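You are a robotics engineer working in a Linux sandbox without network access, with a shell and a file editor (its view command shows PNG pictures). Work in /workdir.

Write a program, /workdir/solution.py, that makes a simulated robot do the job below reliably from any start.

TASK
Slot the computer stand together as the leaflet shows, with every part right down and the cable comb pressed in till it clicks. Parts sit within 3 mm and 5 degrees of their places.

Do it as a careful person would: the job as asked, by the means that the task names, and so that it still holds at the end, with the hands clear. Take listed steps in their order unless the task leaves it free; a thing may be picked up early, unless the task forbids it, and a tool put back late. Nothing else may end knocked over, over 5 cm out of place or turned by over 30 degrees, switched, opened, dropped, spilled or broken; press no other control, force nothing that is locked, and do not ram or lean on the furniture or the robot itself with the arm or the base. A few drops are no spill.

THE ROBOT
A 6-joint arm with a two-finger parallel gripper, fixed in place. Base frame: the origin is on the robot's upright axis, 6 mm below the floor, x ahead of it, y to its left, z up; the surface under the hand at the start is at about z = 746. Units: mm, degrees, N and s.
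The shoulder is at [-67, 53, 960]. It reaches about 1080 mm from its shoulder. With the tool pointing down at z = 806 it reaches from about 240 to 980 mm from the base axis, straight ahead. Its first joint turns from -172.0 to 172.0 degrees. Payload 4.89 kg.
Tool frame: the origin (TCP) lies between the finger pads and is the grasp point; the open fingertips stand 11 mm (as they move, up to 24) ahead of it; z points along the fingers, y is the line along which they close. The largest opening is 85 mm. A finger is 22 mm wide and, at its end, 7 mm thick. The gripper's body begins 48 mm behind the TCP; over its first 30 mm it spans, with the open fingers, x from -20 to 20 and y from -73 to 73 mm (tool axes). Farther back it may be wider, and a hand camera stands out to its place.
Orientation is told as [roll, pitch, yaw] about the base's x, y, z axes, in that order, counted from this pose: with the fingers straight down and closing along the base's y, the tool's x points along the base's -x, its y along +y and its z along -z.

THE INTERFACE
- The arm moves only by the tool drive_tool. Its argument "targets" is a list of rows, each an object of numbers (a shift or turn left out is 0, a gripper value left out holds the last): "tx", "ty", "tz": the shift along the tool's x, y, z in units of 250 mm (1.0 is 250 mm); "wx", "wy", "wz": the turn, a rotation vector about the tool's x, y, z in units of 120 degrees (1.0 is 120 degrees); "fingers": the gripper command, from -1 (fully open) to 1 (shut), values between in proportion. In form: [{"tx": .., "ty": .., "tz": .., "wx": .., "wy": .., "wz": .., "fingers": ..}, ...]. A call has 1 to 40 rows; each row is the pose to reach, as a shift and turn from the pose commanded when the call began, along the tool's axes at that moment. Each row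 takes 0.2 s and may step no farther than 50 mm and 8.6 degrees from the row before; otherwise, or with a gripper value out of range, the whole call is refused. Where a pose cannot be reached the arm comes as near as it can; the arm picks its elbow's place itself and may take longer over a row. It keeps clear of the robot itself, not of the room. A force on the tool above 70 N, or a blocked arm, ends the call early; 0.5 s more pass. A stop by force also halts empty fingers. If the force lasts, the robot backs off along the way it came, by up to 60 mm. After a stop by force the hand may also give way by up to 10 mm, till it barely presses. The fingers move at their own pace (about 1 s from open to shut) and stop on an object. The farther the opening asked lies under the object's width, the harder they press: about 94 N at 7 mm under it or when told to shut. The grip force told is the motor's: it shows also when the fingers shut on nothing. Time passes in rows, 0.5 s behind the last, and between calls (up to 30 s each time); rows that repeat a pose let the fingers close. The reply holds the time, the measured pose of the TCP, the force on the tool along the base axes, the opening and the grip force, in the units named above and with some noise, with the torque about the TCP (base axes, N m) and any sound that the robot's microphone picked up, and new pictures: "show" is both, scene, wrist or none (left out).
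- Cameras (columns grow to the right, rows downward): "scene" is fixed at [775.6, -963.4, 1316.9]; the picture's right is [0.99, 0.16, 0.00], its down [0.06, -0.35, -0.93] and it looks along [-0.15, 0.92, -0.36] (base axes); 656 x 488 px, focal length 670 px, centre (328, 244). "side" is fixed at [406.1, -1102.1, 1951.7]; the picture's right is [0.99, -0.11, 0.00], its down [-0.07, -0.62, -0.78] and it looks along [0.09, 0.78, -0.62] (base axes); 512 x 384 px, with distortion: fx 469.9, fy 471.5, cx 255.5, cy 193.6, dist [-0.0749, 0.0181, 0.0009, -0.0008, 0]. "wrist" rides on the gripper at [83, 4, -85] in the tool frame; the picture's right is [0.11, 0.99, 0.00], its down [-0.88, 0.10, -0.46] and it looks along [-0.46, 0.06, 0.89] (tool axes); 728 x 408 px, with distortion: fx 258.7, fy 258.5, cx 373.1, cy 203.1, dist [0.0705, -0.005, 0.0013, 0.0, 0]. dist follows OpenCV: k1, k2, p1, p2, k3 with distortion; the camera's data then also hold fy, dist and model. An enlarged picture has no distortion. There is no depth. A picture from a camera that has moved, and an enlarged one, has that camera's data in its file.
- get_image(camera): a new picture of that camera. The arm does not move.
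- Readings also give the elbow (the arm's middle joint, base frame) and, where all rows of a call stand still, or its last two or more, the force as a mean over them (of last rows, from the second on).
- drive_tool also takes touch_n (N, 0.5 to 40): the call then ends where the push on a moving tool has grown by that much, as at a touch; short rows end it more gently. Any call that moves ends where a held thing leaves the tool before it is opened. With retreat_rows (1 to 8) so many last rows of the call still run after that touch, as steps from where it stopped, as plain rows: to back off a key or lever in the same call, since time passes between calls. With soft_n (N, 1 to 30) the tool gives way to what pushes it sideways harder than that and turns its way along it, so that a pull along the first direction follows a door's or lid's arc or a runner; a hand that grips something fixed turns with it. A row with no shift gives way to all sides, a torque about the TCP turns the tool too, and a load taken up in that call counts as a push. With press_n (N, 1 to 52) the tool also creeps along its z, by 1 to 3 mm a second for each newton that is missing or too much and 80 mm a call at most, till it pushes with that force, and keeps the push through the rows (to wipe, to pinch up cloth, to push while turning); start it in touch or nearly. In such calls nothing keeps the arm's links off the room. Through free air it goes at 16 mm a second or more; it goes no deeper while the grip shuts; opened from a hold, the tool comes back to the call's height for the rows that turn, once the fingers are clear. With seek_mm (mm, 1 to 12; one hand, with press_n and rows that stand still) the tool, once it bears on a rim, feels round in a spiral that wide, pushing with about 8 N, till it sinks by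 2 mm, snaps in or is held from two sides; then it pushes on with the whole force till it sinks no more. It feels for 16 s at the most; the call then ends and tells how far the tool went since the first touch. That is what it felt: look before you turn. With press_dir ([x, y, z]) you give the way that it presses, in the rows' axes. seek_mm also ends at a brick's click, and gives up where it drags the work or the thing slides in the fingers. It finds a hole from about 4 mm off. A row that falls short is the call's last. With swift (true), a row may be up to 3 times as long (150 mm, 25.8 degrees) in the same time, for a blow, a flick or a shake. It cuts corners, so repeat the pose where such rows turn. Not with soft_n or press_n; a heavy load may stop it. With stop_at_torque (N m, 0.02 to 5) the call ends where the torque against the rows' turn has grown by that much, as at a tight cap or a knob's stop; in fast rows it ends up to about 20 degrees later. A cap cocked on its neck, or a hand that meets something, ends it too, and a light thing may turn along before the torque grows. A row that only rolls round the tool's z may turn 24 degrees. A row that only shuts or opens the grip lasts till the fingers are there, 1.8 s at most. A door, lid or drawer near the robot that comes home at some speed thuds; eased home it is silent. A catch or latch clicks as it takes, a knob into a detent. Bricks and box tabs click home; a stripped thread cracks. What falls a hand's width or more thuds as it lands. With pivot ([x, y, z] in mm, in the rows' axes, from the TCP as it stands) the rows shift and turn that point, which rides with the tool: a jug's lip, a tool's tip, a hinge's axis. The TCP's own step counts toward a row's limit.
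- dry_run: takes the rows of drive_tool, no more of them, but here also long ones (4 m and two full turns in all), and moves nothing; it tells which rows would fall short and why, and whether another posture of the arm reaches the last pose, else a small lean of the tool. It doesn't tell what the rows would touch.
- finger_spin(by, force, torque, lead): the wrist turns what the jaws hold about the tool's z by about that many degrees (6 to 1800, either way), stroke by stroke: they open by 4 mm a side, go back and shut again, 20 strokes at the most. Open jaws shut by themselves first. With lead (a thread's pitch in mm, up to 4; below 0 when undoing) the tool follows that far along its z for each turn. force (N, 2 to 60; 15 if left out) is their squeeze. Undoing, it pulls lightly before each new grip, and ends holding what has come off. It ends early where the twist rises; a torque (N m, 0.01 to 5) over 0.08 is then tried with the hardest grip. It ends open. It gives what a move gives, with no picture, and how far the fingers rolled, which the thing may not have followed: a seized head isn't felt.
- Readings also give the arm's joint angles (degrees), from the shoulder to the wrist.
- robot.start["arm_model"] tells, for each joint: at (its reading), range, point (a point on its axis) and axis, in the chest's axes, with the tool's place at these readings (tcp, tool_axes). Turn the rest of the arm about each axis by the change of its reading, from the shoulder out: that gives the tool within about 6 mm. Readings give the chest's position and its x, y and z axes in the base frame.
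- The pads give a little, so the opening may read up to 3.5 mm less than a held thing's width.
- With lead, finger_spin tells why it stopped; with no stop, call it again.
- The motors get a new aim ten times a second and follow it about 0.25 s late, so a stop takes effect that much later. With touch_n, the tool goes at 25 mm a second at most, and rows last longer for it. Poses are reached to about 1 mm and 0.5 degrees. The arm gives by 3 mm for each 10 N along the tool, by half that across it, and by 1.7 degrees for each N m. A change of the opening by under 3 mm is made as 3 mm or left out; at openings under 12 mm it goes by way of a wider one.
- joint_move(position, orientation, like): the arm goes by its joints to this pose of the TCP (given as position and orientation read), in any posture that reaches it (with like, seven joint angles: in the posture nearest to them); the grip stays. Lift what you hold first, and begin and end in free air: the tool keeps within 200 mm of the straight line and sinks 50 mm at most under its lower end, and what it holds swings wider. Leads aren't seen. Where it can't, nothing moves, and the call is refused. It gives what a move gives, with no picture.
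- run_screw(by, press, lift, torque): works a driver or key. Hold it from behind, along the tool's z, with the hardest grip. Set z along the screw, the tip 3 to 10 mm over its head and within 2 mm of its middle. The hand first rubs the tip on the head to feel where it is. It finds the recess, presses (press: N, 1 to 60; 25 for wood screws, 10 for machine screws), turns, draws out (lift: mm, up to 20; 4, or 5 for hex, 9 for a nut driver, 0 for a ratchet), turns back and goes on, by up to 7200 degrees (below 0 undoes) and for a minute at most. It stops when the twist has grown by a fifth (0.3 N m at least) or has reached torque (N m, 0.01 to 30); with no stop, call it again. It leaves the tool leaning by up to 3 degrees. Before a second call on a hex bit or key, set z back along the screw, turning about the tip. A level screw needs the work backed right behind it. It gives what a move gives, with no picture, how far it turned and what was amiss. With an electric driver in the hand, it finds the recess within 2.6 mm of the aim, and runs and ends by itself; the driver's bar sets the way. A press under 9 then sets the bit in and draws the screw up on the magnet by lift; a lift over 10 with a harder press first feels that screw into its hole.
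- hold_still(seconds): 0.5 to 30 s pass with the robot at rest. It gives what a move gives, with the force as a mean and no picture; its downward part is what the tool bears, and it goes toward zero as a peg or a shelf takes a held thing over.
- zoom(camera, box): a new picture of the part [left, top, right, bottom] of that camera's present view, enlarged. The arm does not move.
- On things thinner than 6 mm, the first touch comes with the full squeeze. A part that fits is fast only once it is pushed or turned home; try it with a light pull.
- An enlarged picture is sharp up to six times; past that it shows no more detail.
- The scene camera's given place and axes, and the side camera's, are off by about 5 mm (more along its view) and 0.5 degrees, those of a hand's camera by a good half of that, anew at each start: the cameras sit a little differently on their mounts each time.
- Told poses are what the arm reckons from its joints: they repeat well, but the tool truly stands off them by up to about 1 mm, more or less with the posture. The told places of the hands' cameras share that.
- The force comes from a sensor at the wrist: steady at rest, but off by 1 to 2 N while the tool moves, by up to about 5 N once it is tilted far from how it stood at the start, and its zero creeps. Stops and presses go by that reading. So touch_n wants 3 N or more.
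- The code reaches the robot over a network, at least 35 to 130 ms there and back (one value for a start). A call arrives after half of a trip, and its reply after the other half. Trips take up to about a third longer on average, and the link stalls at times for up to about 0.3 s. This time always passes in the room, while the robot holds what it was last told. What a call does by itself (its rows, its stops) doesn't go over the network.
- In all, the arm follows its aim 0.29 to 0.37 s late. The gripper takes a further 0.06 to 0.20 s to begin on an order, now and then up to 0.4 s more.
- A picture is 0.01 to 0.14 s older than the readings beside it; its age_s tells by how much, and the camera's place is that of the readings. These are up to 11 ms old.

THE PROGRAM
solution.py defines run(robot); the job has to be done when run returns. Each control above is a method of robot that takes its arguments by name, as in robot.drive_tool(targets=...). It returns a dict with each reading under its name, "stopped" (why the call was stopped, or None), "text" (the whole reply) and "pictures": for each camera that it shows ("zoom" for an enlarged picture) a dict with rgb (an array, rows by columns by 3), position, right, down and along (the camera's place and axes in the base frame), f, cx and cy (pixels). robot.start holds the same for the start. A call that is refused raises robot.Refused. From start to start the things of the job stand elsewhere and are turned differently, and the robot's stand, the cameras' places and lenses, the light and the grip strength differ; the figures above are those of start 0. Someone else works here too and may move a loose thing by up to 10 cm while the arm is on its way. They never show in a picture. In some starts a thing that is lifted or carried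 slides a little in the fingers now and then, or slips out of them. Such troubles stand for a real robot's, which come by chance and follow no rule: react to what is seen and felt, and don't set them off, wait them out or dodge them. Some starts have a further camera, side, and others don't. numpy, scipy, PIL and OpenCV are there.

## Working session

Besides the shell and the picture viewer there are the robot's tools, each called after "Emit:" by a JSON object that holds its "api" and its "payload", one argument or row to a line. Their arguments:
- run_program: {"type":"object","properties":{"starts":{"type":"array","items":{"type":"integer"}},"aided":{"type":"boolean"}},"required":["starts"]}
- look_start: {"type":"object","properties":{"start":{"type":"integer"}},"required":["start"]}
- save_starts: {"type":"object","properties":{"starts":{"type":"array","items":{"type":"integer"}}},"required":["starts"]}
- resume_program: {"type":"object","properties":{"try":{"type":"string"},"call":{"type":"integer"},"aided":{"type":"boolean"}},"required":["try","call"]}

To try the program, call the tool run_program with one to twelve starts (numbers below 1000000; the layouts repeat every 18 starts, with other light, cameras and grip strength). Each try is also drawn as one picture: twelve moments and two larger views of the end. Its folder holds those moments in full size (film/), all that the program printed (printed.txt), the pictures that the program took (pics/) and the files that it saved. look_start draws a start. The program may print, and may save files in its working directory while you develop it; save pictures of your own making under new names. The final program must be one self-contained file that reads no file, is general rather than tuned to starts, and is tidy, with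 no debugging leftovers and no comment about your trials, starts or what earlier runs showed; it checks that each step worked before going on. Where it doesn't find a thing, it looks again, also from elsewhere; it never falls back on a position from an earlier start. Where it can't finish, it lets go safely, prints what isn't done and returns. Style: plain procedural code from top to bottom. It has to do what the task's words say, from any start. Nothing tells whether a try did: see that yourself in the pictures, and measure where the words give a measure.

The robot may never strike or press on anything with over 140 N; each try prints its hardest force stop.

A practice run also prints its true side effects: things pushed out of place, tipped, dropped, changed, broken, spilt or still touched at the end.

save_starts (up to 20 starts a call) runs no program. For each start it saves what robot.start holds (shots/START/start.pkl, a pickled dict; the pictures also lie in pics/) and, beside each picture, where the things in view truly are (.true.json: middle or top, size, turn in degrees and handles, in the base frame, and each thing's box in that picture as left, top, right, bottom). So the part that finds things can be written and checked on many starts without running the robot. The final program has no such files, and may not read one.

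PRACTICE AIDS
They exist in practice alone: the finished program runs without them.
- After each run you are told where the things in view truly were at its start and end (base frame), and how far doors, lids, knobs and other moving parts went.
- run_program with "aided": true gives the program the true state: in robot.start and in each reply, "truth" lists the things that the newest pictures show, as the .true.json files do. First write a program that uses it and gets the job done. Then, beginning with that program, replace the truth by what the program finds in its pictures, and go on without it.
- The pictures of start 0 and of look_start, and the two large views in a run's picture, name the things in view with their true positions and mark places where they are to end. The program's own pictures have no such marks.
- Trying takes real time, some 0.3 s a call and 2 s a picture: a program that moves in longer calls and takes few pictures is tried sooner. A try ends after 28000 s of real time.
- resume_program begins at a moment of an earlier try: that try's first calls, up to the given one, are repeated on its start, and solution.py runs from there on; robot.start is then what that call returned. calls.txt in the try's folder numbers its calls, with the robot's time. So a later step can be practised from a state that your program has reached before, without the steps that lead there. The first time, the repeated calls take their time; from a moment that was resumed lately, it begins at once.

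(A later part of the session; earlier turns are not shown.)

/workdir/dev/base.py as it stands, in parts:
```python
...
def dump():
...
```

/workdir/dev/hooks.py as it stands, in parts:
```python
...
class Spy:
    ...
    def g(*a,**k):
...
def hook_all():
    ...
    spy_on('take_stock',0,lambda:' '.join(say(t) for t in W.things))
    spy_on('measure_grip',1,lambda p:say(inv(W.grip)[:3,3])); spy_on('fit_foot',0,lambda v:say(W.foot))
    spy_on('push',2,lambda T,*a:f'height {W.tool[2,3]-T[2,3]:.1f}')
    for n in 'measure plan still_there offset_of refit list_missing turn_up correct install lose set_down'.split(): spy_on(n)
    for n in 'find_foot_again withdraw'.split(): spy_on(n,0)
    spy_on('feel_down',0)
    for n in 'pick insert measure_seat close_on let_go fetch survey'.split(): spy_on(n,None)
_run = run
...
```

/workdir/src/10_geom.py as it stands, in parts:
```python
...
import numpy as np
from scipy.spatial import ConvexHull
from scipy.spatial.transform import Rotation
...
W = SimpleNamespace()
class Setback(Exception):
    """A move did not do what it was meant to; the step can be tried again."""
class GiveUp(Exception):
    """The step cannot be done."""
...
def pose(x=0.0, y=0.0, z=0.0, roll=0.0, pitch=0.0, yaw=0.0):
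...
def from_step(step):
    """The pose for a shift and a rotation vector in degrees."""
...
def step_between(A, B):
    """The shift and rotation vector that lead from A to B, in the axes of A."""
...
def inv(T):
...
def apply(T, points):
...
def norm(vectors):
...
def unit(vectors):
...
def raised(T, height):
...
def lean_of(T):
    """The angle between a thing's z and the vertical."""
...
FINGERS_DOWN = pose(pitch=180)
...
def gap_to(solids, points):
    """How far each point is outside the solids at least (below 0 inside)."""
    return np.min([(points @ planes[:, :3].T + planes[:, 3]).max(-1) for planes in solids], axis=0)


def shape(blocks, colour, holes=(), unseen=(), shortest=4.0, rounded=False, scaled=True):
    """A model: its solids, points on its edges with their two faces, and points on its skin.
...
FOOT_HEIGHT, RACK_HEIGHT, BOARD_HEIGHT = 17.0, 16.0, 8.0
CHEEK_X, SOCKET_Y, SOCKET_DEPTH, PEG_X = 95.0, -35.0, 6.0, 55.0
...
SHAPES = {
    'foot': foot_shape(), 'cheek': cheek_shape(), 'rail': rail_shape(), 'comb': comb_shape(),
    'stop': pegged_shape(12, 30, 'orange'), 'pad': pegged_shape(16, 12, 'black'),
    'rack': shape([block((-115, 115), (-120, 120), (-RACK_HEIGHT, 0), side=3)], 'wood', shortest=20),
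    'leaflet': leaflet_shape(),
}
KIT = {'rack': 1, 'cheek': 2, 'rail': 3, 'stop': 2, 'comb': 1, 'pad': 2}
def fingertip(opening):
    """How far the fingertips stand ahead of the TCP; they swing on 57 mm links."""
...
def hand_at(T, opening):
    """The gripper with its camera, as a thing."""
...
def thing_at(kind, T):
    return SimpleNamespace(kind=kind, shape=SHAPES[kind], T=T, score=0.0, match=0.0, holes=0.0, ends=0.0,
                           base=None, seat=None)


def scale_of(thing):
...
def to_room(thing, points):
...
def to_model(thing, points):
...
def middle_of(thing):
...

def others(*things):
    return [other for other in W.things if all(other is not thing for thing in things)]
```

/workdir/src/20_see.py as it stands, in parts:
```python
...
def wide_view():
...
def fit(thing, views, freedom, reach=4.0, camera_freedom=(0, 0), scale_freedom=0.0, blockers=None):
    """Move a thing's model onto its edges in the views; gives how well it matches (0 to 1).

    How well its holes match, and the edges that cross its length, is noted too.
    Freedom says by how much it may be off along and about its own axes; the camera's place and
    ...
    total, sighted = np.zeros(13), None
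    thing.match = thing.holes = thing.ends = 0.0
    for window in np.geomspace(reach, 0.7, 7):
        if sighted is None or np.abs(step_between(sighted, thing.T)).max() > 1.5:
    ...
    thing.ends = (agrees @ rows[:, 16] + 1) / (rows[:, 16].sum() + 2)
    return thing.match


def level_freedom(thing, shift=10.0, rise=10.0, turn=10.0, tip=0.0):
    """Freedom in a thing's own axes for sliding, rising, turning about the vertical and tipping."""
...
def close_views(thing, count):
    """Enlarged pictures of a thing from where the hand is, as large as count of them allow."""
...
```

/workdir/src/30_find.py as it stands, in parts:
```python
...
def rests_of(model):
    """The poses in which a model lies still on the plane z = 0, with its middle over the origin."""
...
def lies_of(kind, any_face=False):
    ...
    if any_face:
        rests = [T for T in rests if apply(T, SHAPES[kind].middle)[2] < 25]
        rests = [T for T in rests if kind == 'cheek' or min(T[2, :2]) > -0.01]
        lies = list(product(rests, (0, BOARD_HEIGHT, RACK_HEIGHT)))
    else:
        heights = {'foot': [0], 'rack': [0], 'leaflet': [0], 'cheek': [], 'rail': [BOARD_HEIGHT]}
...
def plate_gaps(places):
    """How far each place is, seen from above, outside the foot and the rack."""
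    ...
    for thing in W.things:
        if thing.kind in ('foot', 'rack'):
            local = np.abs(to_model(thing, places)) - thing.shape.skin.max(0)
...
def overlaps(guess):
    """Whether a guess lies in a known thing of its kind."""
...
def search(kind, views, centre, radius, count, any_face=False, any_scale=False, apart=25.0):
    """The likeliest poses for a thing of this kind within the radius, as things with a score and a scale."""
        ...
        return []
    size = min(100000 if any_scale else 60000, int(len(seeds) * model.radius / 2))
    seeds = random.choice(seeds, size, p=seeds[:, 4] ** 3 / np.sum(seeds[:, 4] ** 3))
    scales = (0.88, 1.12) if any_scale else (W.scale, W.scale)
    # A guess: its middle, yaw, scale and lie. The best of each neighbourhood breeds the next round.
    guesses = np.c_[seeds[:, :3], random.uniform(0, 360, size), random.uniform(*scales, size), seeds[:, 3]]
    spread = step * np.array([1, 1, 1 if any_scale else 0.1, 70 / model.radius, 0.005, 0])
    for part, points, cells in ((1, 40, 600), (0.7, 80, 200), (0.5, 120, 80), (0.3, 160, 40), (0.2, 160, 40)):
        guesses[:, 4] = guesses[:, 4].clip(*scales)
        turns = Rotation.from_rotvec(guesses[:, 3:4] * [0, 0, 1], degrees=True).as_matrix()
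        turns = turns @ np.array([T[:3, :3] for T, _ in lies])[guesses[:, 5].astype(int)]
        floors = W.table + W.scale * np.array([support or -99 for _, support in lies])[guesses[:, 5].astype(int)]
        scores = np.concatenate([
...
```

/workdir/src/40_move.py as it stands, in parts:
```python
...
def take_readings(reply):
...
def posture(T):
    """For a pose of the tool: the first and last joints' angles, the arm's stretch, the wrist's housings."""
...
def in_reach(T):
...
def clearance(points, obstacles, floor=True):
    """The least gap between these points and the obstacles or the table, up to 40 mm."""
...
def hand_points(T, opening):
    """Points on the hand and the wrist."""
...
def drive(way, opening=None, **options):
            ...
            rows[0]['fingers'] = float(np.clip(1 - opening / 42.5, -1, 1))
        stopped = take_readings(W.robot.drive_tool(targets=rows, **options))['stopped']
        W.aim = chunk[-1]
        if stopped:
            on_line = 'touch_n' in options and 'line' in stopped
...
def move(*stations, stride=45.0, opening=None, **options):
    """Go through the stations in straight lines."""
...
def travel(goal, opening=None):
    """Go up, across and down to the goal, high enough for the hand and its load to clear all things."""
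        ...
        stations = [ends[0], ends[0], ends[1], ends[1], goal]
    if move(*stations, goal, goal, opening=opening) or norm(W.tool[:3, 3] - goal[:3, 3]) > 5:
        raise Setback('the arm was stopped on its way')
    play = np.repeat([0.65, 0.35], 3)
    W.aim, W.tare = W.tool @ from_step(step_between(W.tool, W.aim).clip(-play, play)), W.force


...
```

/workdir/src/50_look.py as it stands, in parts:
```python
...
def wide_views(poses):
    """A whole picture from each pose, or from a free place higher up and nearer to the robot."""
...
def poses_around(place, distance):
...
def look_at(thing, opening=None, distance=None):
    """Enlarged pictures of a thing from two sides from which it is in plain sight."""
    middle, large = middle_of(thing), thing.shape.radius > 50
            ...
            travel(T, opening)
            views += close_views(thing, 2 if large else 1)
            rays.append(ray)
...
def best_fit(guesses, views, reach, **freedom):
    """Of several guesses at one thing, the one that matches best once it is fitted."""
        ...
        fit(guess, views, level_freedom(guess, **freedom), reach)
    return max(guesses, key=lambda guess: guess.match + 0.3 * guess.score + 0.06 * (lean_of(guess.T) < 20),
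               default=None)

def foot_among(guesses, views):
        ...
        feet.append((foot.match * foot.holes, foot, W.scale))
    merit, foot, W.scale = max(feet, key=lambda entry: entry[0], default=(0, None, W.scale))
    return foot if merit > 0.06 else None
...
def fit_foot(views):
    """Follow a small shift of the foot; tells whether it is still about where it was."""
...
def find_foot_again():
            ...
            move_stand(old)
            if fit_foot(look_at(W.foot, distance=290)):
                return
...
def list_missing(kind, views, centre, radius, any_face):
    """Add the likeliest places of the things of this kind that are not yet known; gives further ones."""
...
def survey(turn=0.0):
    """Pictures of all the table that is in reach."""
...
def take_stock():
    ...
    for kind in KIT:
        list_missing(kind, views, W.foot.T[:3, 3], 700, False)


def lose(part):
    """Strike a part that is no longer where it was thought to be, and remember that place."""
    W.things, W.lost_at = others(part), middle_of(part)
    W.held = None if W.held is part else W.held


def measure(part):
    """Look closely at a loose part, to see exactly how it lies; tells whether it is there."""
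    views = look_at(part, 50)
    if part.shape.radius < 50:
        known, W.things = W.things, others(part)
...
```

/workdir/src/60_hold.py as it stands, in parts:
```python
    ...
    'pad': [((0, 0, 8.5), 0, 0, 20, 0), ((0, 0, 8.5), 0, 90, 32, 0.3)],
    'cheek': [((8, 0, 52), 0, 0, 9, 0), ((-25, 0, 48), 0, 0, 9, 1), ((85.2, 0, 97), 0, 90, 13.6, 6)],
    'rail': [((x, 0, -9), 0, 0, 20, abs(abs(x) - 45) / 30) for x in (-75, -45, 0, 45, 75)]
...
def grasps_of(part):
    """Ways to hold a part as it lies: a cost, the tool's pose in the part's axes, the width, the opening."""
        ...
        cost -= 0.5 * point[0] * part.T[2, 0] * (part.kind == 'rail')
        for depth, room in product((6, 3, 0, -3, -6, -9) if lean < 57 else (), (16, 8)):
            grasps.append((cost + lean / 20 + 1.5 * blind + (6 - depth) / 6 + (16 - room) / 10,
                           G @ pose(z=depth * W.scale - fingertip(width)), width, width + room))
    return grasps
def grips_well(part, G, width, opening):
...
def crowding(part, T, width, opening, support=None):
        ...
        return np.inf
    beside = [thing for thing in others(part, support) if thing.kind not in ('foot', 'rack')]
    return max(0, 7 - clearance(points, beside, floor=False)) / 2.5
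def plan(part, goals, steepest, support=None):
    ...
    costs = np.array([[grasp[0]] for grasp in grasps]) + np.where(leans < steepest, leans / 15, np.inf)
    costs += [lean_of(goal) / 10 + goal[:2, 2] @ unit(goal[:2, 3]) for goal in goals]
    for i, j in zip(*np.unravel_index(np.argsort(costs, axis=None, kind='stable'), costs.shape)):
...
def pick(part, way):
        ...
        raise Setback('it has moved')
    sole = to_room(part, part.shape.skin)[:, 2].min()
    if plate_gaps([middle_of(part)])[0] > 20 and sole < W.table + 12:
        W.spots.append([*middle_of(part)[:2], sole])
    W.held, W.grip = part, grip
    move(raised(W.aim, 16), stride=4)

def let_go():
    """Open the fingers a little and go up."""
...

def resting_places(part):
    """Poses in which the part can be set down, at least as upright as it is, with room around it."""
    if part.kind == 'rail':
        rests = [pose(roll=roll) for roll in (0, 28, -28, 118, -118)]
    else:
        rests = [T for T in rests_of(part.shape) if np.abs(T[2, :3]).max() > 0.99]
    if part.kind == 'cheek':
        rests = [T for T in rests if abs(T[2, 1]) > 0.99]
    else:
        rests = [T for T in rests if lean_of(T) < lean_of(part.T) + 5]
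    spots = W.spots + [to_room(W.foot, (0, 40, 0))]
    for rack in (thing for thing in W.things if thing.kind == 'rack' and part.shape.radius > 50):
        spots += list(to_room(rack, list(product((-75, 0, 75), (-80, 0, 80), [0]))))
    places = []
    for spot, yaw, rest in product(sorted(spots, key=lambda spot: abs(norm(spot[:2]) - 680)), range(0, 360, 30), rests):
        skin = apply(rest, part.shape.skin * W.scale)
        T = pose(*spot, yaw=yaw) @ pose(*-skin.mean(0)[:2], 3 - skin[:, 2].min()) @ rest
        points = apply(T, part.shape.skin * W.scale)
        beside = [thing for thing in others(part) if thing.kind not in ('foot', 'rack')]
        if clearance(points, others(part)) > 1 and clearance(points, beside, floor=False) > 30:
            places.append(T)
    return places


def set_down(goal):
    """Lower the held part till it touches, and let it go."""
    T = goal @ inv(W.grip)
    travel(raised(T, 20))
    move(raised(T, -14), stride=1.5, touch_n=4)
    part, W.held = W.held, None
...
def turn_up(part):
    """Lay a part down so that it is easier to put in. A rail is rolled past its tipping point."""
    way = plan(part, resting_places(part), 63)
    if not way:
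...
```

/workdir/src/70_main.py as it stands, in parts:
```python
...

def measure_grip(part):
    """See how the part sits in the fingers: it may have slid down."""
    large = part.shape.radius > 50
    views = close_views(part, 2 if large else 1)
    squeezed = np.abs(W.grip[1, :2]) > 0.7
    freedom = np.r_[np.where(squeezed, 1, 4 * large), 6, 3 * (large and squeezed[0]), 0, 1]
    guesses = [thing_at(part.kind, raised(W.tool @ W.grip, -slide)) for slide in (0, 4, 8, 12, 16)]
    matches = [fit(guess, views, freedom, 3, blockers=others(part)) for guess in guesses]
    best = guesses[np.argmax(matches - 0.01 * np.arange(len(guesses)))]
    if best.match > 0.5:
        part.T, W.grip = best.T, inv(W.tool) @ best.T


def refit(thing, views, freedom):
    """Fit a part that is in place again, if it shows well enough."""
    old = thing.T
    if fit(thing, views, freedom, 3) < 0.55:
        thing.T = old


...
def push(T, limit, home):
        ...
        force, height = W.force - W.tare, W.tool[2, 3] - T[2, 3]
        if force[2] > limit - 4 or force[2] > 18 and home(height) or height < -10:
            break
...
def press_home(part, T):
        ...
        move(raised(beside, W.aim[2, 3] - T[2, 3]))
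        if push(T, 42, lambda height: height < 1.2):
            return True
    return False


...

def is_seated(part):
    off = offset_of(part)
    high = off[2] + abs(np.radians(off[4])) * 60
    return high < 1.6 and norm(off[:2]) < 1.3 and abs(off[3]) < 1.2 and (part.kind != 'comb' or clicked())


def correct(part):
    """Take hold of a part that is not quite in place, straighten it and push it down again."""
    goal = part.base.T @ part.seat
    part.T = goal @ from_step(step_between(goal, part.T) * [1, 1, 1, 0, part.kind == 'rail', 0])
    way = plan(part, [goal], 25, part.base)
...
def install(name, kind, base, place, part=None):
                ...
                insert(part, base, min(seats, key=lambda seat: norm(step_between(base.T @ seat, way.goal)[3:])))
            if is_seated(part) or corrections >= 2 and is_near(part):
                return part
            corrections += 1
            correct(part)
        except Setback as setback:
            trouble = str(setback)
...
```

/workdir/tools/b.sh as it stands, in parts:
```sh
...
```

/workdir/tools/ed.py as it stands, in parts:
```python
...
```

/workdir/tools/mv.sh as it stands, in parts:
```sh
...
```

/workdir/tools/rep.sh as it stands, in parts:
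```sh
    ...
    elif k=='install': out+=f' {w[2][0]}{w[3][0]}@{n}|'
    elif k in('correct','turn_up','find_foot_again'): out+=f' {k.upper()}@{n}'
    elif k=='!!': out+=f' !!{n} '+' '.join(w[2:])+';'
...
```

View /workdir/v/a.png

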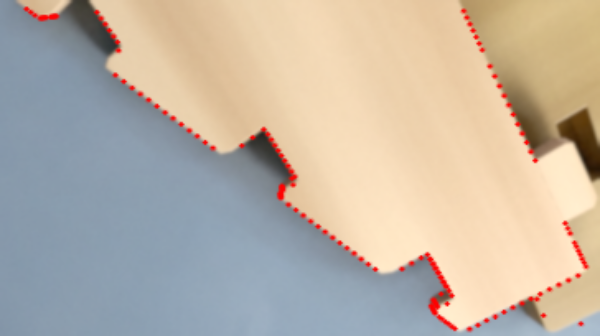

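```bash
cd /workdir && python3 - <<'E'
exec(open('/workdir/tools/ed.py').read())
sub('60_hold.py', "((85.2, 0, 97), 0, 90, 13.6, 6)],", "((-34, 0, 33), 90, 0, 66, 4),\n              ((85.2, 0, 96), 0, 90, 13.6, 6), ((85.2, 0, 99.5), 0, 90, 13.6, 6.5)],",
"if lean < 57 else ()", "if lean < 67 else ()", "width, width + room))", "width, min(width + room, 85)))")
sub('40_move.py', """        stopped = take_readings(W.robot.drive_tool(targets=rows, **options))['stopped']
        W.aim = chunk[-1]
""", """        reply = take_readings(W.robot.drive_tool(targets=rows, **options))
        stopped, W.aim = reply['stopped'], W.tool if 'out of reach' in reply['text'] else chunk[-1]
""", """    if move(*stations, goal, goal, opening=opening) or norm(W.tool[:3, 3] - goal[:3, 3]) > 5:
        raise Setback('the arm was stopped on its way')
    play = np.repeat([0.65, 0.35], 3)
    W.aim, W.tare = W.tool @ from_step(step_between(W.tool, W.aim).clip(-play, play)), W.force
""", """    stopped, play = move(*stations, goal, goal, opening=opening), np.repeat([0.65, 0.35], 3)
    W.aim, W.tare = W.tool @ from_step(step_between(W.tool, W.aim).clip(-play, play)), W.force
    if stopped or norm(W.tool[:3, 3] - goal[:3, 3]) > 5:
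        raise Setback('the arm was stopped on its way')
""")
E
cat > tools/mk_lay.py <<'E'
exec(open('/workdir/tools/off.py').read())
out={}
for run in glob.glob('runs/009*')+glob.glob('runs/01[01]*')+['runs/021_start11']:
    L=load(run); E=[e for e in L if e['tag'] in('high','mid') or e['tag'].startswith(('find_foot','take_stock'))]
    out[int(run.split('start')[1])%18]=([(t.kind,t.T,t.name) for t in alltruth(E)],W.scale,W.table,run)
pickle.dump(out,open('tools/layouts.pkl','wb')); print({k:len(v[0]) for k,v in out.items()})
E
python3 tools/mk_lay.py
cat > tools/t_drop.py <<'E'
exec(open('/workdir/tools/off.py').read())
LAY=pickle.load(open('tools/layouts.pkl','rb')); load('runs/020_start14'); rng=np.random.default_rng(1); N=int(sys.argv[2]); T0=0; tot={}
for k,(things,W.scale,W.table,_) in sorted(LAY.items()):
    W.things=[thing_at(a,T) for a,T,n in things]; W.spots=[]
    W.foot=[t for t in W.things if t.kind=='foot'][0]; placed={'foot':W.foot}; out=f'{k}:'
    for name,kind,base,place in STEPS:
        c=[t for t in W.things if t.kind==kind and t.seat is None]
        if not c: continue
        part=c[0]; base=placed[base]; home=middle_of(part); sole=to_room(part,part.shape.skin)[:,2].min()
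        if plate_gaps([home])[0]>20: W.spots.append([*home[:2],sole])
        seats=[pose(*np.multiply(place,W.scale),yaw=turn) for turn in ((90,) if kind=='cheek' else (0,180))]
        if kind in sys.argv[1]:
            out+=' '
            for _ in range(N):
                for _ in range(500):
                    R=[T for T in rests_of(part.shape) if apply(T,part.shape.middle)[2]<25]; r=R[rng.integers(len(R))].copy(); r[:3,3]*=W.scale
                    p=home+rng.uniform()*((base.T@seats[0])[:3,3]-home)+rng.normal(size=3)*40
                    part.T=pose(*p[:2],W.table+(17*W.scale if plate_gaps([p])[0]<0 else 0),yaw=rng.uniform(0,360))@r
                    if clearance(to_room(part,part.shape.skin),others(part))>-0.5: break
                res='x'
                for it in range(5):
                    t0=time.time()
                    if plan(part,[base.T@s for s in seats],56 if kind=='cheek' else 31,base): res=str(it); break
                    way=plan(part,resting_places(part),63); T0=max(T0,time.time()-t0)
                    if not way: res='N' if it==0 else 'n'; break
                    part.T=raised(way.goal,-3)
                    if kind=='rail':
                        a=np.degrees(np.arctan2(part.T[2,1],part.T[2,2])); z=to_room(part,part.shape.skin)[:,2].min()
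                        part.T=part.T@pose(roll=90*round(a/90)-a); part.T=raised(part.T,z-to_room(part,part.shape.skin)[:,2].min())
                out+=res; tot[res]=tot.get(res,0)+1
        part.seat=seats[0]; part.T=base.T@seats[0]; placed[name]=part
    print(out,end='  ',flush=True)
print(tot,'max time',T0)
E
timeout 550 python3 tools/t_drop.py cheek 3
```

```text
{0: 13, 14: 13, 15: 13, 8: 13, 6: 13, 7: 13, 13: 13, 5: 13, 4: 13, 10: 13, 3: 13, 17: 13, 2: 13, 12: 13, 9: 13, 1: 13, 11: 13}
0: 0N0 xxx  1: NN0 0xx  2: N0N x0x  3: N0N xx0  4: NNN xxx  5: 00N xxx  6: N0N 0xx  7: NNN x0x  8: NNN xxx  9: N0N 0x0  10: NNN x11  11: NNN 110  12: NNN 011  13: NNN 101  14: N0N 110  15: NNN x0x  17: NN0 001  {'0': 25, 'N': 40, 'x': 26, '1': 11} max time 1.6443893909454346
```

```bash
cd /workdir && sh tools/mv.sh 021_start9 290 295 150; sh tools/mv.sh 021_start12 215 227 150; grep -a "^243 " runs/021_start12/dbg.txt | head -1 | tr -s ' '
```

```text
290 correct 1 [709.7,550.2,873.9] [0.1,0.3,161.0] F [-0.1,-3.6,0.4] w 20.5 41.0 j7 -129.7 []
291 push 2 [710.0,550.0,873.9] [-0.2,0.3,161.0] F [-0.7,-3.1,8.5] w 20.5 40.8 j7 -129.8 []
292 push 2 [710.0,550.0,873.8] [-0.3,0.3,160.9] F [-0.6,-2.8,16.8] w 20.5 41.2 j7 -129.7 []
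293 push 2 [710.2,550.0,869.2] [-0.4,0.4,160.8] F [-0.9,-3.2,17.7] w 20.5 41.4 j7 -129.6 []
294 push 2 [710.0,550.0,864.0] [-0.4,0.4,160.8] F [-0.7,-3.5,17.5] w 20.0 41.0 j7 -129.6 []
295 push 3 [709.6,550.2,864.0] [-0.2,0.4,160.9] F [0.6,-3.2,1.4] w 20.0 41.0 j7 -129.7 []
215 insert 1 [584.0,219.7,837.5] [0.0,-0.1,35.6] F [1.2,-0.2,-1.7] w 20.0 50.5 j7 -26.5 []
216 push 2 [584.0,219.6,834.7] [-0.1,-0.2,35.6] F [0.4,-0.4,2.6] w 20.0 50.6 j7 -26.5 []
217 push 2 [584.4,219.9,833.3] [-0.3,0.4,35.7] F [-0.2,-1.3,9.9] w 20.0 50.9 j7 -26.4 []
218 push 2 [584.1,219.6,833.0] [-0.3,0.4,35.8] F [-3.7,0.2,21.0] w 20.0 50.7 j7 -26.5 []
219 push 2 [584.1,219.6,832.9] [-0.6,0.2,35.8] F [-4.4,0.8,32.9] w 20.0 51.1 j7 -26.4 []
220 push 2 [584.2,219.9,832.3] [-0.9,0.2,35.8] F [-5.9,-1.6,39.4] w 20.0 51.1 j7 -26.2 []
221 push 5 [583.7,220.0,832.3] [-0.2,-0.2,35.5] F [2.8,-1.5,-0.2] w 19.6 50.4 j7 -26.3 []
222 insert 1 [583.3,219.6,832.4] [0.0,-0.2,35.5] F [2.9,2.8,0.1] w 19.6 50.4 j7 -26.5 []
223 push 2 [582.9,219.7,831.6] [0.0,-0.5,35.4] F [-2.2,2.7,8.5] w 19.6 50.7 j7 -26.4 []
224 push 2 [582.0,219.1,828.1] [-0.1,-1.6,35.4] F [-8.7,-2.2,13.3] w 20.0 50.6 j7 -26.6 []
225 push 2 [582.5,219.5,826.0] [0.1,-0.4,35.4] F [-2.6,0.0,15.6] w 20.0 50.1 j7 -26.4 []
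226 push 2 [582.5,219.5,825.8] [0.0,-0.5,35.4] F [-9.7,-2.0,31.8] w 20.0 50.7 j7 -26.4 []
227 push 4 [582.6,219.4,825.9] [0.0,-0.5,35.4] F [-0.2,3.1,0.5] w 20.0 51.0 j7 -26.4 []
243 measure rail(756,181,764 l0 s0.67 m0.82 h0.20 e0.29 true-15-7+1) -> False
```

```bash
cd /workdir && python3 - <<'E'
exec(open('/workdir/tools/ed.py').read())
sub('10_geom.py', "from scipy.spatial import ConvexHull", "from scipy.spatial import ConvexHull, KDTree",
"""holes=0.0, ends=0.0,
                           base=None""", """holes=0.0, ends=0.0,
                           evidence=0.0, base=None""",
"def others(*things):", '''def turned(thing, turn):
    """A copy of the thing, turned about its middle by this rotation vector in its own axes."""
    middle = pose(*thing.shape.middle * scale_of(thing))
    return thing_at(thing.kind, thing.T @ middle @ from_step(np.r_[0, 0, 0, turn]) @ inv(middle))


def is_large(thing):
    return thing.shape.radius > 50


def is_plate(thing):
    return thing.kind in ('foot', 'rack')


def others(*things):''')
sub('20_see.py', "    thing.match = thing.holes = thing.ends = 0.0\n", "    thing.match, thing.holes, thing.ends, thing.evidence = 0.0, 0.0, 0.0, -np.inf\n",
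"    return thing.match\n", "    thing.evidence = np.sum(agrees[~hole] - 0.6) + max(0, np.sum(agrees[hole] - 0.6))\n    return thing.match\n",
"How well its holes match, and the edges that cross its length, is noted too.", "Also noted: how well its holes and its ends match, and the sum of the evidence for this pose.")
sub('30_find.py', """        lies = list(product(rests, (0, BOARD_HEIGHT, RACK_HEIGHT)))
""", """        heights = {'rail': (4, 17, 35, 60, 85, 110), 'cheek': (0, 17, 35)}
        lies = list(product(rests, heights.get(kind, (0, BOARD_HEIGHT, RACK_HEIGHT))))
""", "apply(T, SHAPES[kind].middle)[2] < 25]", "apply(T, SHAPES[kind].middle)[2] < 25 or lean_of(T) < 1]",
"""    # A guess: its middle, yaw, scale and lie. The best of each neighbourhood breeds the next round.
    guesses = np.c_[seeds[:, :3], random.uniform(0, 360, size), random.uniform(*scales, size), seeds[:, 3]]
    spread = step * np.array([1, 1, 1 if any_scale else 0.1, 70 / model.radius, 0.005, 0])
""", """    # A guess: its middle, yaw, scale, lie and tilt. The best of each neighbourhood breeds the next round.
    propped = any_face and model.radius > 50
    tilts = random.normal(size=(size, 2)) * propped * np.minimum(seeds[:, 2:3] - W.table, 40) / 3
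    guesses = np.c_[seeds[:, :3], random.uniform(0, 360, size), random.uniform(*scales, size), seeds[:, 3], tilts]
    spread = step * np.array([1, 1, 1 if any_scale or propped else 0.1, 70 / model.radius, 0.005, 0,
                              0.7 * propped, 0.7 * propped])
""", """        turns = Rotation.from_rotvec(guesses[:, 3:4] * [0, 0, 1], degrees=True).as_matrix()
""", """        turns = Rotation.from_euler('zxy', guesses[:, [3, 6, 7]], degrees=True).as_matrix()
""", """np.array([support or -99 for _, support in lies])""", """np.array([-99 if propped else support or -99 for _, support in lies])""",
"size = min(100000 if any_scale else 60000,", "size = min(100000 if any_scale or any_face else 60000,",
"if thing.kind not in ('foot', 'rack')]", "if not is_plate(thing)]", "if thing.kind in ('foot', 'rack'):", "if is_plate(thing):")
sub('50_look.py', '''two sides from which it is in plain sight."""''', '''two sides from which it is in plain sight, side by side."""''',
"views += close_views(thing, 2 if large else 1)", "views.append(close_views(thing, 2 if large else 1) + ([wide_view()] if thing.base else []))",
"fit_foot(look_at(W.foot, distance=290))", "fit_foot(sum(look_at(W.foot, distance=290), []))",
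" + 0.06 * (lean_of(guess.T) < 20),\n               default", ", default",
"""        list_missing(kind, views, W.foot.T[:3, 3], 700, False)
""", """        list_missing(kind, views, W.foot.T[:3, 3], 700, False)
    # Between the large things there is surely table. The rails lie on a board.
    outline = ConvexHull(np.concatenate([to_room(thing, thing.shape.points)[:, :2]
                                         for thing in W.things if is_large(thing)]))
    grid = np.array(list(product(*map(np.arange, outline.min_bound, outline.max_bound, (25, 25)), [W.table])))
    W.spots = grid[gap_to([outline.equations], grid[:, :2]) < -30]
    for rail in loose_parts('rail'):
        W.spots[np.all(np.abs(to_model(rail, W.spots)) < (130, 60, 99), axis=1), 2] = W.table + BOARD_HEIGHT


def loose_parts(kind):
    return [thing for thing in W.things if thing.kind == kind and not thing.base]
""")
func('50_look.py','measure','''
def levelled(thing):
    """A copy of the thing, with the axis that is nearest to the vertical set upright."""
    up = thing.T[2, :3]
    axis = np.sign(up) * (np.abs(up) == np.abs(up).max())
    return turned(thing, np.degrees(np.arccos(min(axis @ up, 1))) * unit(np.cross(axis, up)))


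def measure(part):
    """Look closely at a loose part, to see exactly how it lies; tells whether it is there."""
    views, guesses = sum(look_at(part, 50), []), [turned(part, (0, 0, 0))]
    known, W.things = W.things, others(part)
    if part.kind == 'rail':
        guesses += [thing_at('rail', part.T @ pose(x=shift)) for shift in (-20, -10, 10, 20)]
    elif not is_large(part):
        guesses = [guess for guess in search(part.kind, views, middle_of(part), 25, 8, True, apart=0)
                   if guess.score > 0.15]
    if guesses:
        for guess in guesses:
            fit(guess, views, level_freedom(guess, rise=10 if is_large(part) else 1), 7 if is_large(part) else 3)
        best = max(guesses, key=lambda guess: guess.evidence)
        for roll in range(0, 360, 90 if part.kind == 'rail' else 360):
            tipped = turned(best, (roll, 0, 0))
            fit(tipped, views, level_freedom(tipped, tip=10), 6)
            level = levelled(tipped)
            fit(level, views, level_freedom(level), 4)
            guesses += [tipped if tipped.match > max(level.match, best.match) + 0.1 else level]
        vars(part).update(vars(max(guesses, key=lambda guess: (guess.match > 0.6, guess.evidence))))
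    W.things = known
    return bool(guesses) and part.match > 0.6 and part.ends > 0.4
''')
func('50_look.py','fetch','''
def recover(kind):
    """Find and measure a part that has gone astray: around where it was last, and then everywhere."""
    place, ruled_out = W.lost_at, []
    for distance, turn in ((330, None), (None, 0), (400, None), (None, 70), (None, -70)):
        if distance and place is not None:
            guesses = likeliest(kind, wide_views(poses_around(place, distance)), place, 240, True)
        else:
            guesses = likeliest(kind, survey(turn), W.foot.T[:3, 3], 700, True) if turn is not None else []
        for guess in guesses:
            if sum(norm(middle_of(guess) - middle) < 15 for middle in ruled_out) < 2:
                ruled_out.append(middle_of(guess))
                W.things.append(guess)
                if measure(guess) and not overlaps(guess):
                    W.lost_at = None
                    return guess
                W.things.pop()
    raise GiveUp('it was not found')


def fetch(kind, slotted):
    """Find and measure a loose part. One that has gone astray comes first: it may be in the way."""
    for _ in range(6):
        loose = sorted(loose_parts(kind), key=lambda part: ((part.holes > 0.35) != slotted, -part.score))
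        if W.lost_at is not None or not loose:
            part = recover(kind)
        elif not measure(part := loose[0]):
            lose(part)
            continue
        if kind != 'rail' or lean_of(part.T) > 30 or (part.holes > 0.35) == slotted:
            return part
        if sum(thing.kind == kind for thing in W.things) < KIT[kind]:
            W.lost_at = middle_of(part)
    raise GiveUp('it was not found')
''')
func('50_look.py','list_missing','''
def likeliest(kind, views, centre, radius, any_face):
    """Guesses at things of this kind that are not yet known, the best first."""
    guesses = search(kind, views, centre, radius, KIT[kind] + 3, any_face)
    if SHAPES[kind].colour != 'wood':
        return [guess for guess in guesses if guess.score > max(0.12, 0.5 * guesses[0].score)][:4]
    best_fit(guesses, views, 6, rise=5 if any_face else 0.3, tip=5 * any_face)
    guesses = [guess for guess in guesses if guess.score > 0.45]
    return sorted(guesses, key=lambda guess: -guess.match - guess.ends / 2)[:4]
''')
sub('50_look.py', """        list_missing(kind, views, W.foot.T[:3, 3], 700, False)
""", """        for guess in likeliest(kind, views, W.foot.T[:3, 3], 700, False):
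            if len(loose_parts(kind)) < KIT[kind] and not overlaps(guess):
                W.things.append(guess)
""")
sub('60_hold.py', """    sole = to_room(part, part.shape.skin)[:, 2].min()
    if plate_gaps([middle_of(part)])[0] > 20 and sole < W.table + 12:
        W.spots.append([*middle_of(part)[:2], sole])
""", "")
func('60_hold.py','resting_places','''
def resting_places(part):
    """Poses in which the part can be set down, at least as upright as it is, with room around it."""
    if part.kind == 'rail':
        rests = [pose(roll=roll) for roll in (0, 28, -28, 90, -90, 118, -118, 180)]
    else:
        rests = [T for T in rests_of(part.shape) if np.abs(T[2, is_large(part):3]).max() > 0.99]
    spots, beside = np.array(W.spots), [thing for thing in others(part) if not is_plate(thing)]
    spots[plate_gaps(spots) < 0, 2] = W.table + FOOT_HEIGHT * W.scale
    nearest = KDTree(np.concatenate([[(0, 0, 0)]] + [to_room(thing, thing.shape.skin) for thing in beside])[:, :2])
    places = []
    for rest, yaw in product([T for T in rests if lean_of(T) < lean_of(part.T) + 25], range(0, 360, 20)):
        skin = apply(pose(yaw=yaw) @ rest, part.shape.skin * W.scale)
        shift = np.r_[-skin.mean(0)[:2], 3 - skin[:, 2].min()]
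        outline = (skin + shift)[::len(skin) // 40] * [1, 1, 0]
        sole = spots[:, None] + outline * (0.8 if part.kind == 'cheek' and lean_of(rest) < 1 else 0.5)
        steps = plate_gaps(sole.reshape(-1, 3)).reshape(sole.shape[:2])
        room = nearest.query((spots[:, None] + outline)[..., :2])[0].min(1)
        even = (steps.max(1) < -12) | (steps.min(1) > 12)
        merit = np.where(even & (room > 10), np.minimum(room, 70) - np.abs(norm(spots[:, :2]) - 650) / 8, -np.inf)
        chosen = []
        for spot in spots[np.argsort(-merit)[:np.sum(merit > -np.inf)]]:
            if len(chosen) < 3 and all(norm(spot - other) > 100 for other in chosen):
                chosen += [spot] if clearance(skin + shift + spot, others(part)) > 2 else []
        places += [pose(*spot + shift, yaw=yaw) @ rest for spot in chosen]
    return places
''')
sub('70_main.py', "force[2] > 18 and home(height) or height < -10", "force[2] > 15 and home(height) or height < -4",
"""        if push(T, 42, lambda height: height < 1.2):
            return True
    return False
""", """        if push(T, 42, lambda height: height < 0.8) or W.tool[2, 3] - T[2, 3] < 2.6:
            return True
    return False
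""")
func('70_main.py','offset_of','''
def align(views, thing):
    """Shift the views from one place so that they show this thing just where it is known to be."""
    seen = thing_at(thing.kind, thing.T)
    if fit(seen, views, level_freedom(seen, 1, 0, 0.3), 3, blockers=others(thing)) > 0.45:
        for view in views:
            view.told = thing.T @ inv(seen.T) @ view.told


def offset_of(part):
    """How far a part that has been put in is off its seat: along and about its own axes."""
    sides = look_at(part, 50)
    if not fit_foot(sum(sides, [])):
        find_foot_again()
        sides = look_at(part, 50)
    for views in sides:
        align(views, part.base)
    goal = part.base.T @ part.seat
    guesses = [thing_at(part.kind, T) for T in (goal, part.T, raised(goal, 4), raised(goal, 9))]
    freedom = (3, 3, 6, 3 * (part.kind == 'cheek'), 3 * is_large(part), 3)
    matches = [fit(guess, sum(sides, []), freedom, 4, blockers=others(part)) for guess in guesses]
    part.T = guesses[np.argmax(matches - 0.01 * np.arange(len(guesses)))].T
    if max(matches) < 0.55:
        lose(part)
        raise Setback('it did not stay in its seat')
    return step_between(goal, part.T)
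''')
func('70_main.py','is_seated','''
def too_high(part, off):
    return off[2] + abs(np.radians(off[4])) * (CHEEK_X if part.kind == 'rail' else 60) > 1.7


def askew(part, off):
    return norm(off[:2]) > (1.3 if is_large(part) else 2) or abs(off[3]) > 1.1
''')
func('70_main.py','correct','''
def press_on(part, off):
    """Press a part down with the shut fingertips: a rail near each cheek, at its higher end first."""
    goal, top = part.base.T @ part.seat, part.shape.skin[:, 2].max() * W.scale
    for x in np.copysign(80, off[4]) * np.array([-1, 1]) if part.kind == 'rail' else [0]:
        poses = [goal @ pose(x * W.scale, 0, top + fingertip(0), yaw=yaw) @ FINGERS_DOWN for yaw in (0, 180)]
        T = min(poses, key=lambda T: crowding(part, T, 0, 0, part.base) + abs(posture(T).last) / 100)
        if crowding(part, T, 0, 0) < np.inf:
            travel(raised(T, 30), 0)
            move(T, stride=3, touch_n=5)
            push(T, 64 if part.kind == 'comb' else 42, lambda height: part.kind == 'comb' and clicked())
            move(raised(W.aim, 40), stride=15)


def straighten(part, off):
    """Take hold of a part again, draw it to its place while bearing down on the foot, and push it home."""
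    goal = part.base.T @ part.seat
    part.T = goal @ from_step(off * [1, 1, 1, 0, part.kind == 'rail', 0])
    way = plan(part, [goal], 25, part.base)
    if not way:
        raise Setback('there is no way to take hold of it')
    T, W.room = goal @ way.G, way.opening
    travel(raised(part.T @ way.G, 45), way.opening)
    close_on(part, part.T @ way.G, way.width)
    move(raised(W.aim, -5), stride=2.6)
    for _ in range(3):
        if norm((W.force - W.tare)[:2]) < 12:
            move(pose(*(T - W.tool)[:2, 3]) @ W.aim, stride=1)
    press_home(part, T)
    let_go()
''')
sub('70_main.py', """            if is_seated(part) or corrections >= 2 and is_near(part):
                return part
            corrections += 1
            correct(part)
""", """            off = offset_of(part)
            if is_near(part) and (corrections >= 2 or not (too_high(part, off) or askew(part, off))):
                return part
            corrections += 1
            if kind == 'cheek' or kind != 'comb' and (corrections % 2 == 0 or not too_high(part, off)):
                straighten(part, off)
            else:
                press_on(part, off)
""")
func('70_main.py','measure_grip','''
def measure_grip(part):
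    """See how the part sits in the fingers: it may have slid down, or swung about them."""
    large = is_large(part)
    views = close_views(part, 2 if large else 1)
    squeezed = np.abs(W.grip[1, :3]) > 0.7
    freedom = np.r_[np.where(squeezed, 1, (4 * large, 4 * large, 6)), 3 * (large and squeezed[0]), 0, 1]
    guesses = [thing_at(part.kind, raised(W.tool @ W.grip, -slide)) for slide in (0, 4, 8, 12, 16)]
    merits = [fit(guess, views, freedom, 3, blockers=others(part)) - 0.01 * k for k, guess in enumerate(guesses)]
    if max(merits) < 0.65:
        for swing, slide in product(range(-50, 51, 10), (0, 6)):
            pads = pose(z=fingertip(W.opening) - 8)
            guesses.append(thing_at(part.kind, raised(W.tool @ pads @ pose(pitch=swing) @ inv(pads) @ W.grip, -slide)))
            freedom = np.r_[np.where(squeezed, 1, 6), np.where(squeezed, 10, 1)]
            merits.append(fit(guesses[-1], views, freedom, 6, blockers=others(part)) - 0.1)
    if max(merits) > 0.5:
        part.T = guesses[np.argmax(merits)].T
        part.match, W.grip = max(merits), inv(W.tool) @ part.T
''')
import re,glob
for p in glob.glob('/workdir/src/[4-7]*.py'):
    s=open(p).read(); s=re.sub(r'(\w+)\.shape\.radius > 50',r'is_large(\1)',s).replace("thing.kind not in ('foot', 'rack')","not is_plate(thing)"); open(p,'w').write(s)
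s=open('/workdir/src/70_main.py').read(); m=re.search(r'^def measure_grip.*?\n\n\n',s,re.S|re.M).group(); func('70_main.py','measure_grip','')
sub('60_hold.py','def let_go():',m+'def let_go():', """    T = goal @ inv(W.grip)
    travel(raised(T, 20))
""", """    travel(raised(goal @ inv(W.grip), 30))
    measure_grip(W.held)
    T = goal @ inv(W.grip)
    travel(raised(T, 12))
""")
E
sed -i "s/list_missing turn_up correct install/likeliest turn_up straighten press_on install/; s/let_go fetch survey/let_go fetch recover survey/" dev/hooks.py
sed -i "s/('correct','turn_up'/('straighten','press_on','turn_up'/" tools/rep.sh
python3 - <<'E'
p='/workdir/tools/t_drop.py'; s=open(p).read()
s=s.replace("W.spots=[]\n","""W.spots=[]
    src=open('/workdir/src/50_look.py').read(); import textwrap; exec(textwrap.dedent(src[src.index('    # Between the large'):src.index('def loose_parts')]))
""").replace("        if plate_gaps([home])[0]>20: W.spots.append([*home[:2],sole])\n","")
open(p,'w').write(s)
E
sh tools/b.sh; timeout 560 python3 tools/t_drop.py cheek 3 & timeout 560 python3 tools/t_drop.py rail 2 > /tmp/o1; wait; cat /tmp/o1
```

```text
Traceback (most recent call last):
Traceback (most recent call last):
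  File "/workdir/tools/t_drop.py", line 5, in <module>
    src=open('/workdir/src/50_look.py').read(); import textwrap; exec(textwrap.dedent(src[src.index('    # Between the large'):src.index('def loose_parts')]))
                                                                 ~~~~^^^^^^^^^^^^^^^^^^^^^^^^^^^^^^^^^^^^^^^^^^^^^^^^^^^^^^^^^^^^^^^^^^^^^^^^^^^^^^^^^^^^^^^^^
  File "<string>", line 5, in <module>
  File "<string>", line 104, in gap_to
ValueError: matmul: Input operand 1 has a mismatch in its core dimension 0, with gufunc signature (n?,k),(k,m?)->(n?,m?) (size 3 is different from 2)
  File "/workdir/tools/t_drop.py", line 5, in <module>
    src=open('/workdir/src/50_look.py').read(); import textwrap; exec(textwrap.dedent(src[src.index('    # Between the large'):src.index('def loose_parts')]))
                                                                 ~~~~^^^^^^^^^^^^^^^^^^^^^^^^^^^^^^^^^^^^^^^^^^^^^^^^^^^^^^^^^^^^^^^^^^^^^^^^^^^^^^^^^^^^^^^^^
  File "<string>", line 5, in <module>
  File "<string>", line 104, in gap_to
ValueError: matmul: Input operand 1 has a mismatch in its core dimension 0, with gufunc signature (n?,k),(k,m?)->(n?,m?) (size 3 is different from 2)
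```

```bash
cd /workdir && sed -i 's/(points @ planes\[:, :3\].T + planes\[:, 3\]).max(-1)/(points @ planes[:, :-1].T + planes[:, -1]).max(-1)/' src/10_geom.py; sh tools/b.sh; timeout 560 python3 tools/t_drop.py cheek 3 & timeout 560 python3 tools/t_drop.py rail 2 > /tmp/o1; wait; cat /tmp/o1
```

```text
0: 0x 10 11  1: 00 21 00  2: 02 x1 10  3: x0 xx 12  4: NN 01 21  5: 00 20 10  6: 00 xx 12  7: Nx 2N 11  8: xx 21 12  9: Nx 00 xN  10: xN 11 00  Traceback (most recent call last):
  File "/workdir/tools/t_drop.py", line 24, in <module>
    way=plan(part,resting_places(part),63); T0=max(T0,time.time()-t0)
                  ~~~~~~~~~~~~~~^^^^^^
  File "<string>", line 1196, in resting_places
TypeError: slice indices must be integers or None or have an __index__ method
```

```bash
cd /workdir && sed -i 's/np.abs(T\[2, is_large(part):3\]).max() > 0.99\]/np.abs(T[2, int(is_large(part)):3]).max() > 0.99]/' src/60_hold.py && cat > tools/t_y.py <<'E'
exec(open('/workdir/tools/off.py').read())
load('runs/020_start14'); W.table=745; W.things=[]
for W.scale in (0.93,1,1.07):
  part=thing_at('rail',pose(650,0,745+10*W.scale,roll=90,yaw=90)); W.things=[part]
  for roll in (22,28,33):
    R=pose(roll=roll,yaw=-90); goal=pose(650,0,748-apply(R,part.shape.skin*W.scale)[:,2].min())@R; out=[]
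    for c,G,w,o in grasps_of(part):
        if 180-lean_of(part.T@G)<1 and G[0,0]>0 and grips_well(part,G,w,o):
            T=goal@G; out.append(f'd{G[1,3]:.0f} o{o-w:.0f} {apply(T,hand_at(T,o).shape.skin)[:,2].min()-745:.1f} {int(in_reach(T))}')
    print(W.scale,roll,out)
E
python3 tools/t_y.py;  timeout 500 python3 tools/t_drop.py cheek 3
```

```text
0.93 22 ['d18 o16 -16.1 1', 'd18 o8 -13.7 1', 'd21 o16 -15.1 1', 'd21 o8 -12.7 1', 'd24 o16 -14.0 1', 'd24 o8 -11.6 1', 'd26 o16 -13.0 1', 'd26 o8 -10.6 1', 'd29 o16 -11.9 1', 'd29 o8 -9.5 1']
0.93 28 ['d18 o16 -10.7 1', 'd18 o8 -7.5 1', 'd21 o16 -9.4 1', 'd21 o8 -6.2 1', 'd24 o16 -8.1 1', 'd24 o8 -4.9 1', 'd26 o16 -6.8 1', 'd26 o8 -3.6 1', 'd29 o16 -5.5 1', 'd29 o8 -2.3 1']
0.93 33 ['d18 o16 -8.7 1', 'd18 o8 -5.7 1', 'd21 o16 -7.1 1', 'd21 o8 -4.2 1', 'd24 o16 -5.6 1', 'd24 o8 -2.7 1', 'd26 o16 -4.1 1', 'd26 o8 -1.2 1', 'd29 o16 -2.6 1', 'd29 o8 0.3 1']
1 22 ['d18 o16 -16.2 1', 'd18 o8 -13.3 1', 'd21 o16 -15.1 1', 'd21 o8 -12.1 1', 'd24 o16 -13.9 1', 'd24 o8 -11.0 1', 'd27 o16 -12.8 1', 'd27 o8 -9.9 1', 'd30 o16 -11.7 1', 'd30 o8 -8.8 1']
1 28 ['d18 o16 -10.7 1', 'd18 o8 -7.6 1', 'd21 o16 -9.3 1', 'd21 o8 -6.1 1', 'd24 o16 -7.9 1', 'd24 o8 -4.7 1', 'd27 o16 -6.5 1', 'd27 o8 -3.3 1', 'd30 o16 -5.1 1', 'd30 o8 -1.9 1']
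1 33 ['d18 o16 -8.7 1', 'd18 o8 -5.7 1', 'd21 o16 -7.0 1', 'd21 o8 -4.1 1', 'd24 o16 -5.4 1', 'd24 o8 -2.5 1', 'd27 o16 -3.8 1', 'd27 o8 -0.8 1', 'd30 o16 -2.1 1', 'd30 o8 0.8 1']
1.07 22 ['d17 o16 -16.2 1', 'd17 o8 -12.9 1', 'd20 o16 -15.0 1', 'd20 o8 -11.7 1', 'd23 o16 -13.8 1', 'd23 o8 -10.5 1', 'd27 o16 -12.6 1', 'd27 o8 -9.3 1', 'd30 o16 -11.4 1', 'd30 o8 -8.1 1']
1.07 28 ['d17 o16 -10.7 1', 'd17 o8 -7.6 1', 'd20 o16 -9.2 1', 'd20 o8 -6.1 1', 'd23 o16 -7.7 1', 'd23 o8 -4.6 1', 'd27 o16 -6.2 1', 'd27 o8 -3.1 1', 'd30 o16 -4.7 1', 'd30 o8 -1.6 1']
1.07 33 ['d17 o16 -8.6 1', 'd17 o8 -5.8 1', 'd20 o16 -6.9 1', 'd20 o8 -4.1 1', 'd23 o16 -5.1 1', 'd23 o8 -2.3 1', 'd27 o16 -3.4 1', 'd27 o8 -0.6 1', 'd30 o16 -1.6 1', 'd30 o8 1.2 1']
0: 0x0 xxx  1: xx0 0xx  2: 10x 101  3: x0x xx0  4: xxx xxx  5: 001 xxx  6: 202 01x  7: xxx x0x  8: xxx xxx  9: x0x 0x0  10: NxN xxx  
```

```bash
cd /workdir && python3 - <<'E'
exec(open('/workdir/tools/ed.py').read())
sub('60_hold.py', "lean_of(goal) / 10 +", "lean_of(goal) / 4 +",
"rests = [pose(roll=roll) for roll in (0, 28, -28, 90, -90, 118, -118, 180)]", "rests = [pose(roll=roll) for roll in (0, 90, -90, 180)]",
"def set_down(goal):", '''def rolling_places(rail):
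    """Poses from which a rail tips onto its next face, with one end over an edge to leave room for a finger."""
    places = []
    for plate, side, across, roll, flip in product(filter(is_plate, W.things), range(4), range(-90, 91, 30),
                                                   (27, -27, 117, -117), (0, 180)):
        if abs(roll) < lean_of(rail.T) - 20:
            edge, rest = plate.shape.skin[:, side % 2].max() * W.scale, pose(roll=roll, yaw=flip)
            sole = apply(rest, rail.shape.skin * W.scale)[:, 2].min()
            T = plate.T @ pose(yaw=90 * side) @ pose(edge - 28, across * W.scale, 1 - sole) @ rest
            if clearance(apply(T, rail.shape.skin * W.scale), others(rail, plate), floor=False) > 8:
                places.append(T)
    return places


def set_down(goal):''',
"""Lay a part down so that it is easier to put in. A rail is rolled past its tipping point.\"\"\"
    way = plan(part, resting_places(part), 63)""", """Lay a part down so that it is easier to put in.\"\"\"
    way = plan(part, resting_places(part) + (rolling_places(part) if part.kind == 'rail' else []), 64)""")
sub('60_hold.py', """, range(-90, 91, 30),
                                                   (27, -27, 117, -117), (0, 180)):""", """, range(-90, 91, 30),
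                                             (27, -27, 117, -117)):""", "across, roll, flip in", "across, roll in", "pose(roll=roll, yaw=flip)", "pose(roll=roll)")
E
sed -i "s/way=plan(part,resting_places(part),63)/way=plan(part,resting_places(part)+(rolling_places(part) if kind=='rail' else []),64)/" tools/t_drop.py
export OMP_NUM_THREADS=1 OPENBLAS_NUM_THREADS=1; timeout 400 python3 tools/t_drop.py cheek 3 & timeout 400 python3 tools/t_drop.py rail 2 > /tmp/o1; wait; cat /tmp/o1; timeout 170 python3 tools/t_drop.py comb,stop 2 & timeout 170 python3 tools/t_drop.py pad 2 > /tmp/o1; wait; cat /tmp/o1
```

```text
0: 0x0 xxx  1: xx0 0xx  2: 10x 101  3: x0x xx0  4: xxx xxx  5: 001 xxx  6: 202 01x  7: xxx x0x  8: xxx xxx  0: 0x x0 xx  1: 00 xx 00  2: 0x xx x0  3: x0 xx xx  0: 02 10 0N  1: 01 NN 01  2: 01 1N 0N  3: 00 NN N2  4: 11 01 0N  5: 11 2N 11  6: 10 0N 00  7: 00 20 12  8: 12 20 00  9: 11 0N 21  10: 11 00 10  0: N1 2N  1: 0N NN  2: 0N NN  3: 0N 00  4: 01 NN  5: 1N NN  6: NN 02  7: 10 00  8: N1 N1  9: N2 20  10: 20 10  11: N1 00  12: 00 00  
```

```bash
cd /workdir
cat > tools/t_y.py <<'E'
exec(open('/workdir/tools/off.py').read())
import textwrap,cProfile,pstats
LAY=pickle.load(open('tools/layouts.pkl','rb')); load('runs/020_start14')
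things,W.scale,W.table,_=LAY[4]; W.things=[thing_at(a,T) for a,T,n in things]
src=open('/workdir/src/50_look.py').read(); exec(textwrap.dedent(src[src.index('    # Between the large'):src.index('def loose_parts')]))
print([T[2,:3] for T in rests_of(SHAPES['cheek'])])
W.things=[t for t in W.things if t.kind!='cheek']
part=loose_parts('rail')[0]; part.T=raised(turned(part,(90,0,0)).T,-2)
P=rolling_places(part); print(len(P),[round(180-lean_of(P[0]@g[1])) for g in grasps_of(part)[::40]])
for goal in P[::6]:
    out=[]
    for c,G,w,o in grasps_of(part):
        if 180-lean_of(part.T@G)<1 and o-w<10 and 26<abs(G[1,3])<29 and grips_well(part,G,w,o) and 180-lean_of(goal@G)<64:
            T=goal@G; out.append(f'x{G[0,3]:.0f} {clearance(hand_points(T,o),others(part)):.1f} {int(in_reach(T))}')
    print(out)
E
python3 tools/t_y.py
```

```text
[array([ 0.32, -0.  , -0.95]), array([0., 1., 0.]), array([0., 0., 1.]), array([ 0., -1.,  0.]), array([-1.,  0.,  0.])]
56 [79, 77, 73, 70, 68, 66, 64, 63, 63, 63, 64, 66, 68, 70, 73, 77, 79]
['x0 -7.0 1', 'x0 -7.0 1']
['x0 -7.0 0', 'x0 -7.0 0']
[]
[]
[]
[]
['x0 -5.9 1', 'x0 -5.9 1']
['x0 -7.0 1', 'x0 -7.0 1']
['x0 -4.1 1', 'x0 -4.1 1']
['x0 -7.0 1', 'x0 -7.0 1']
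```

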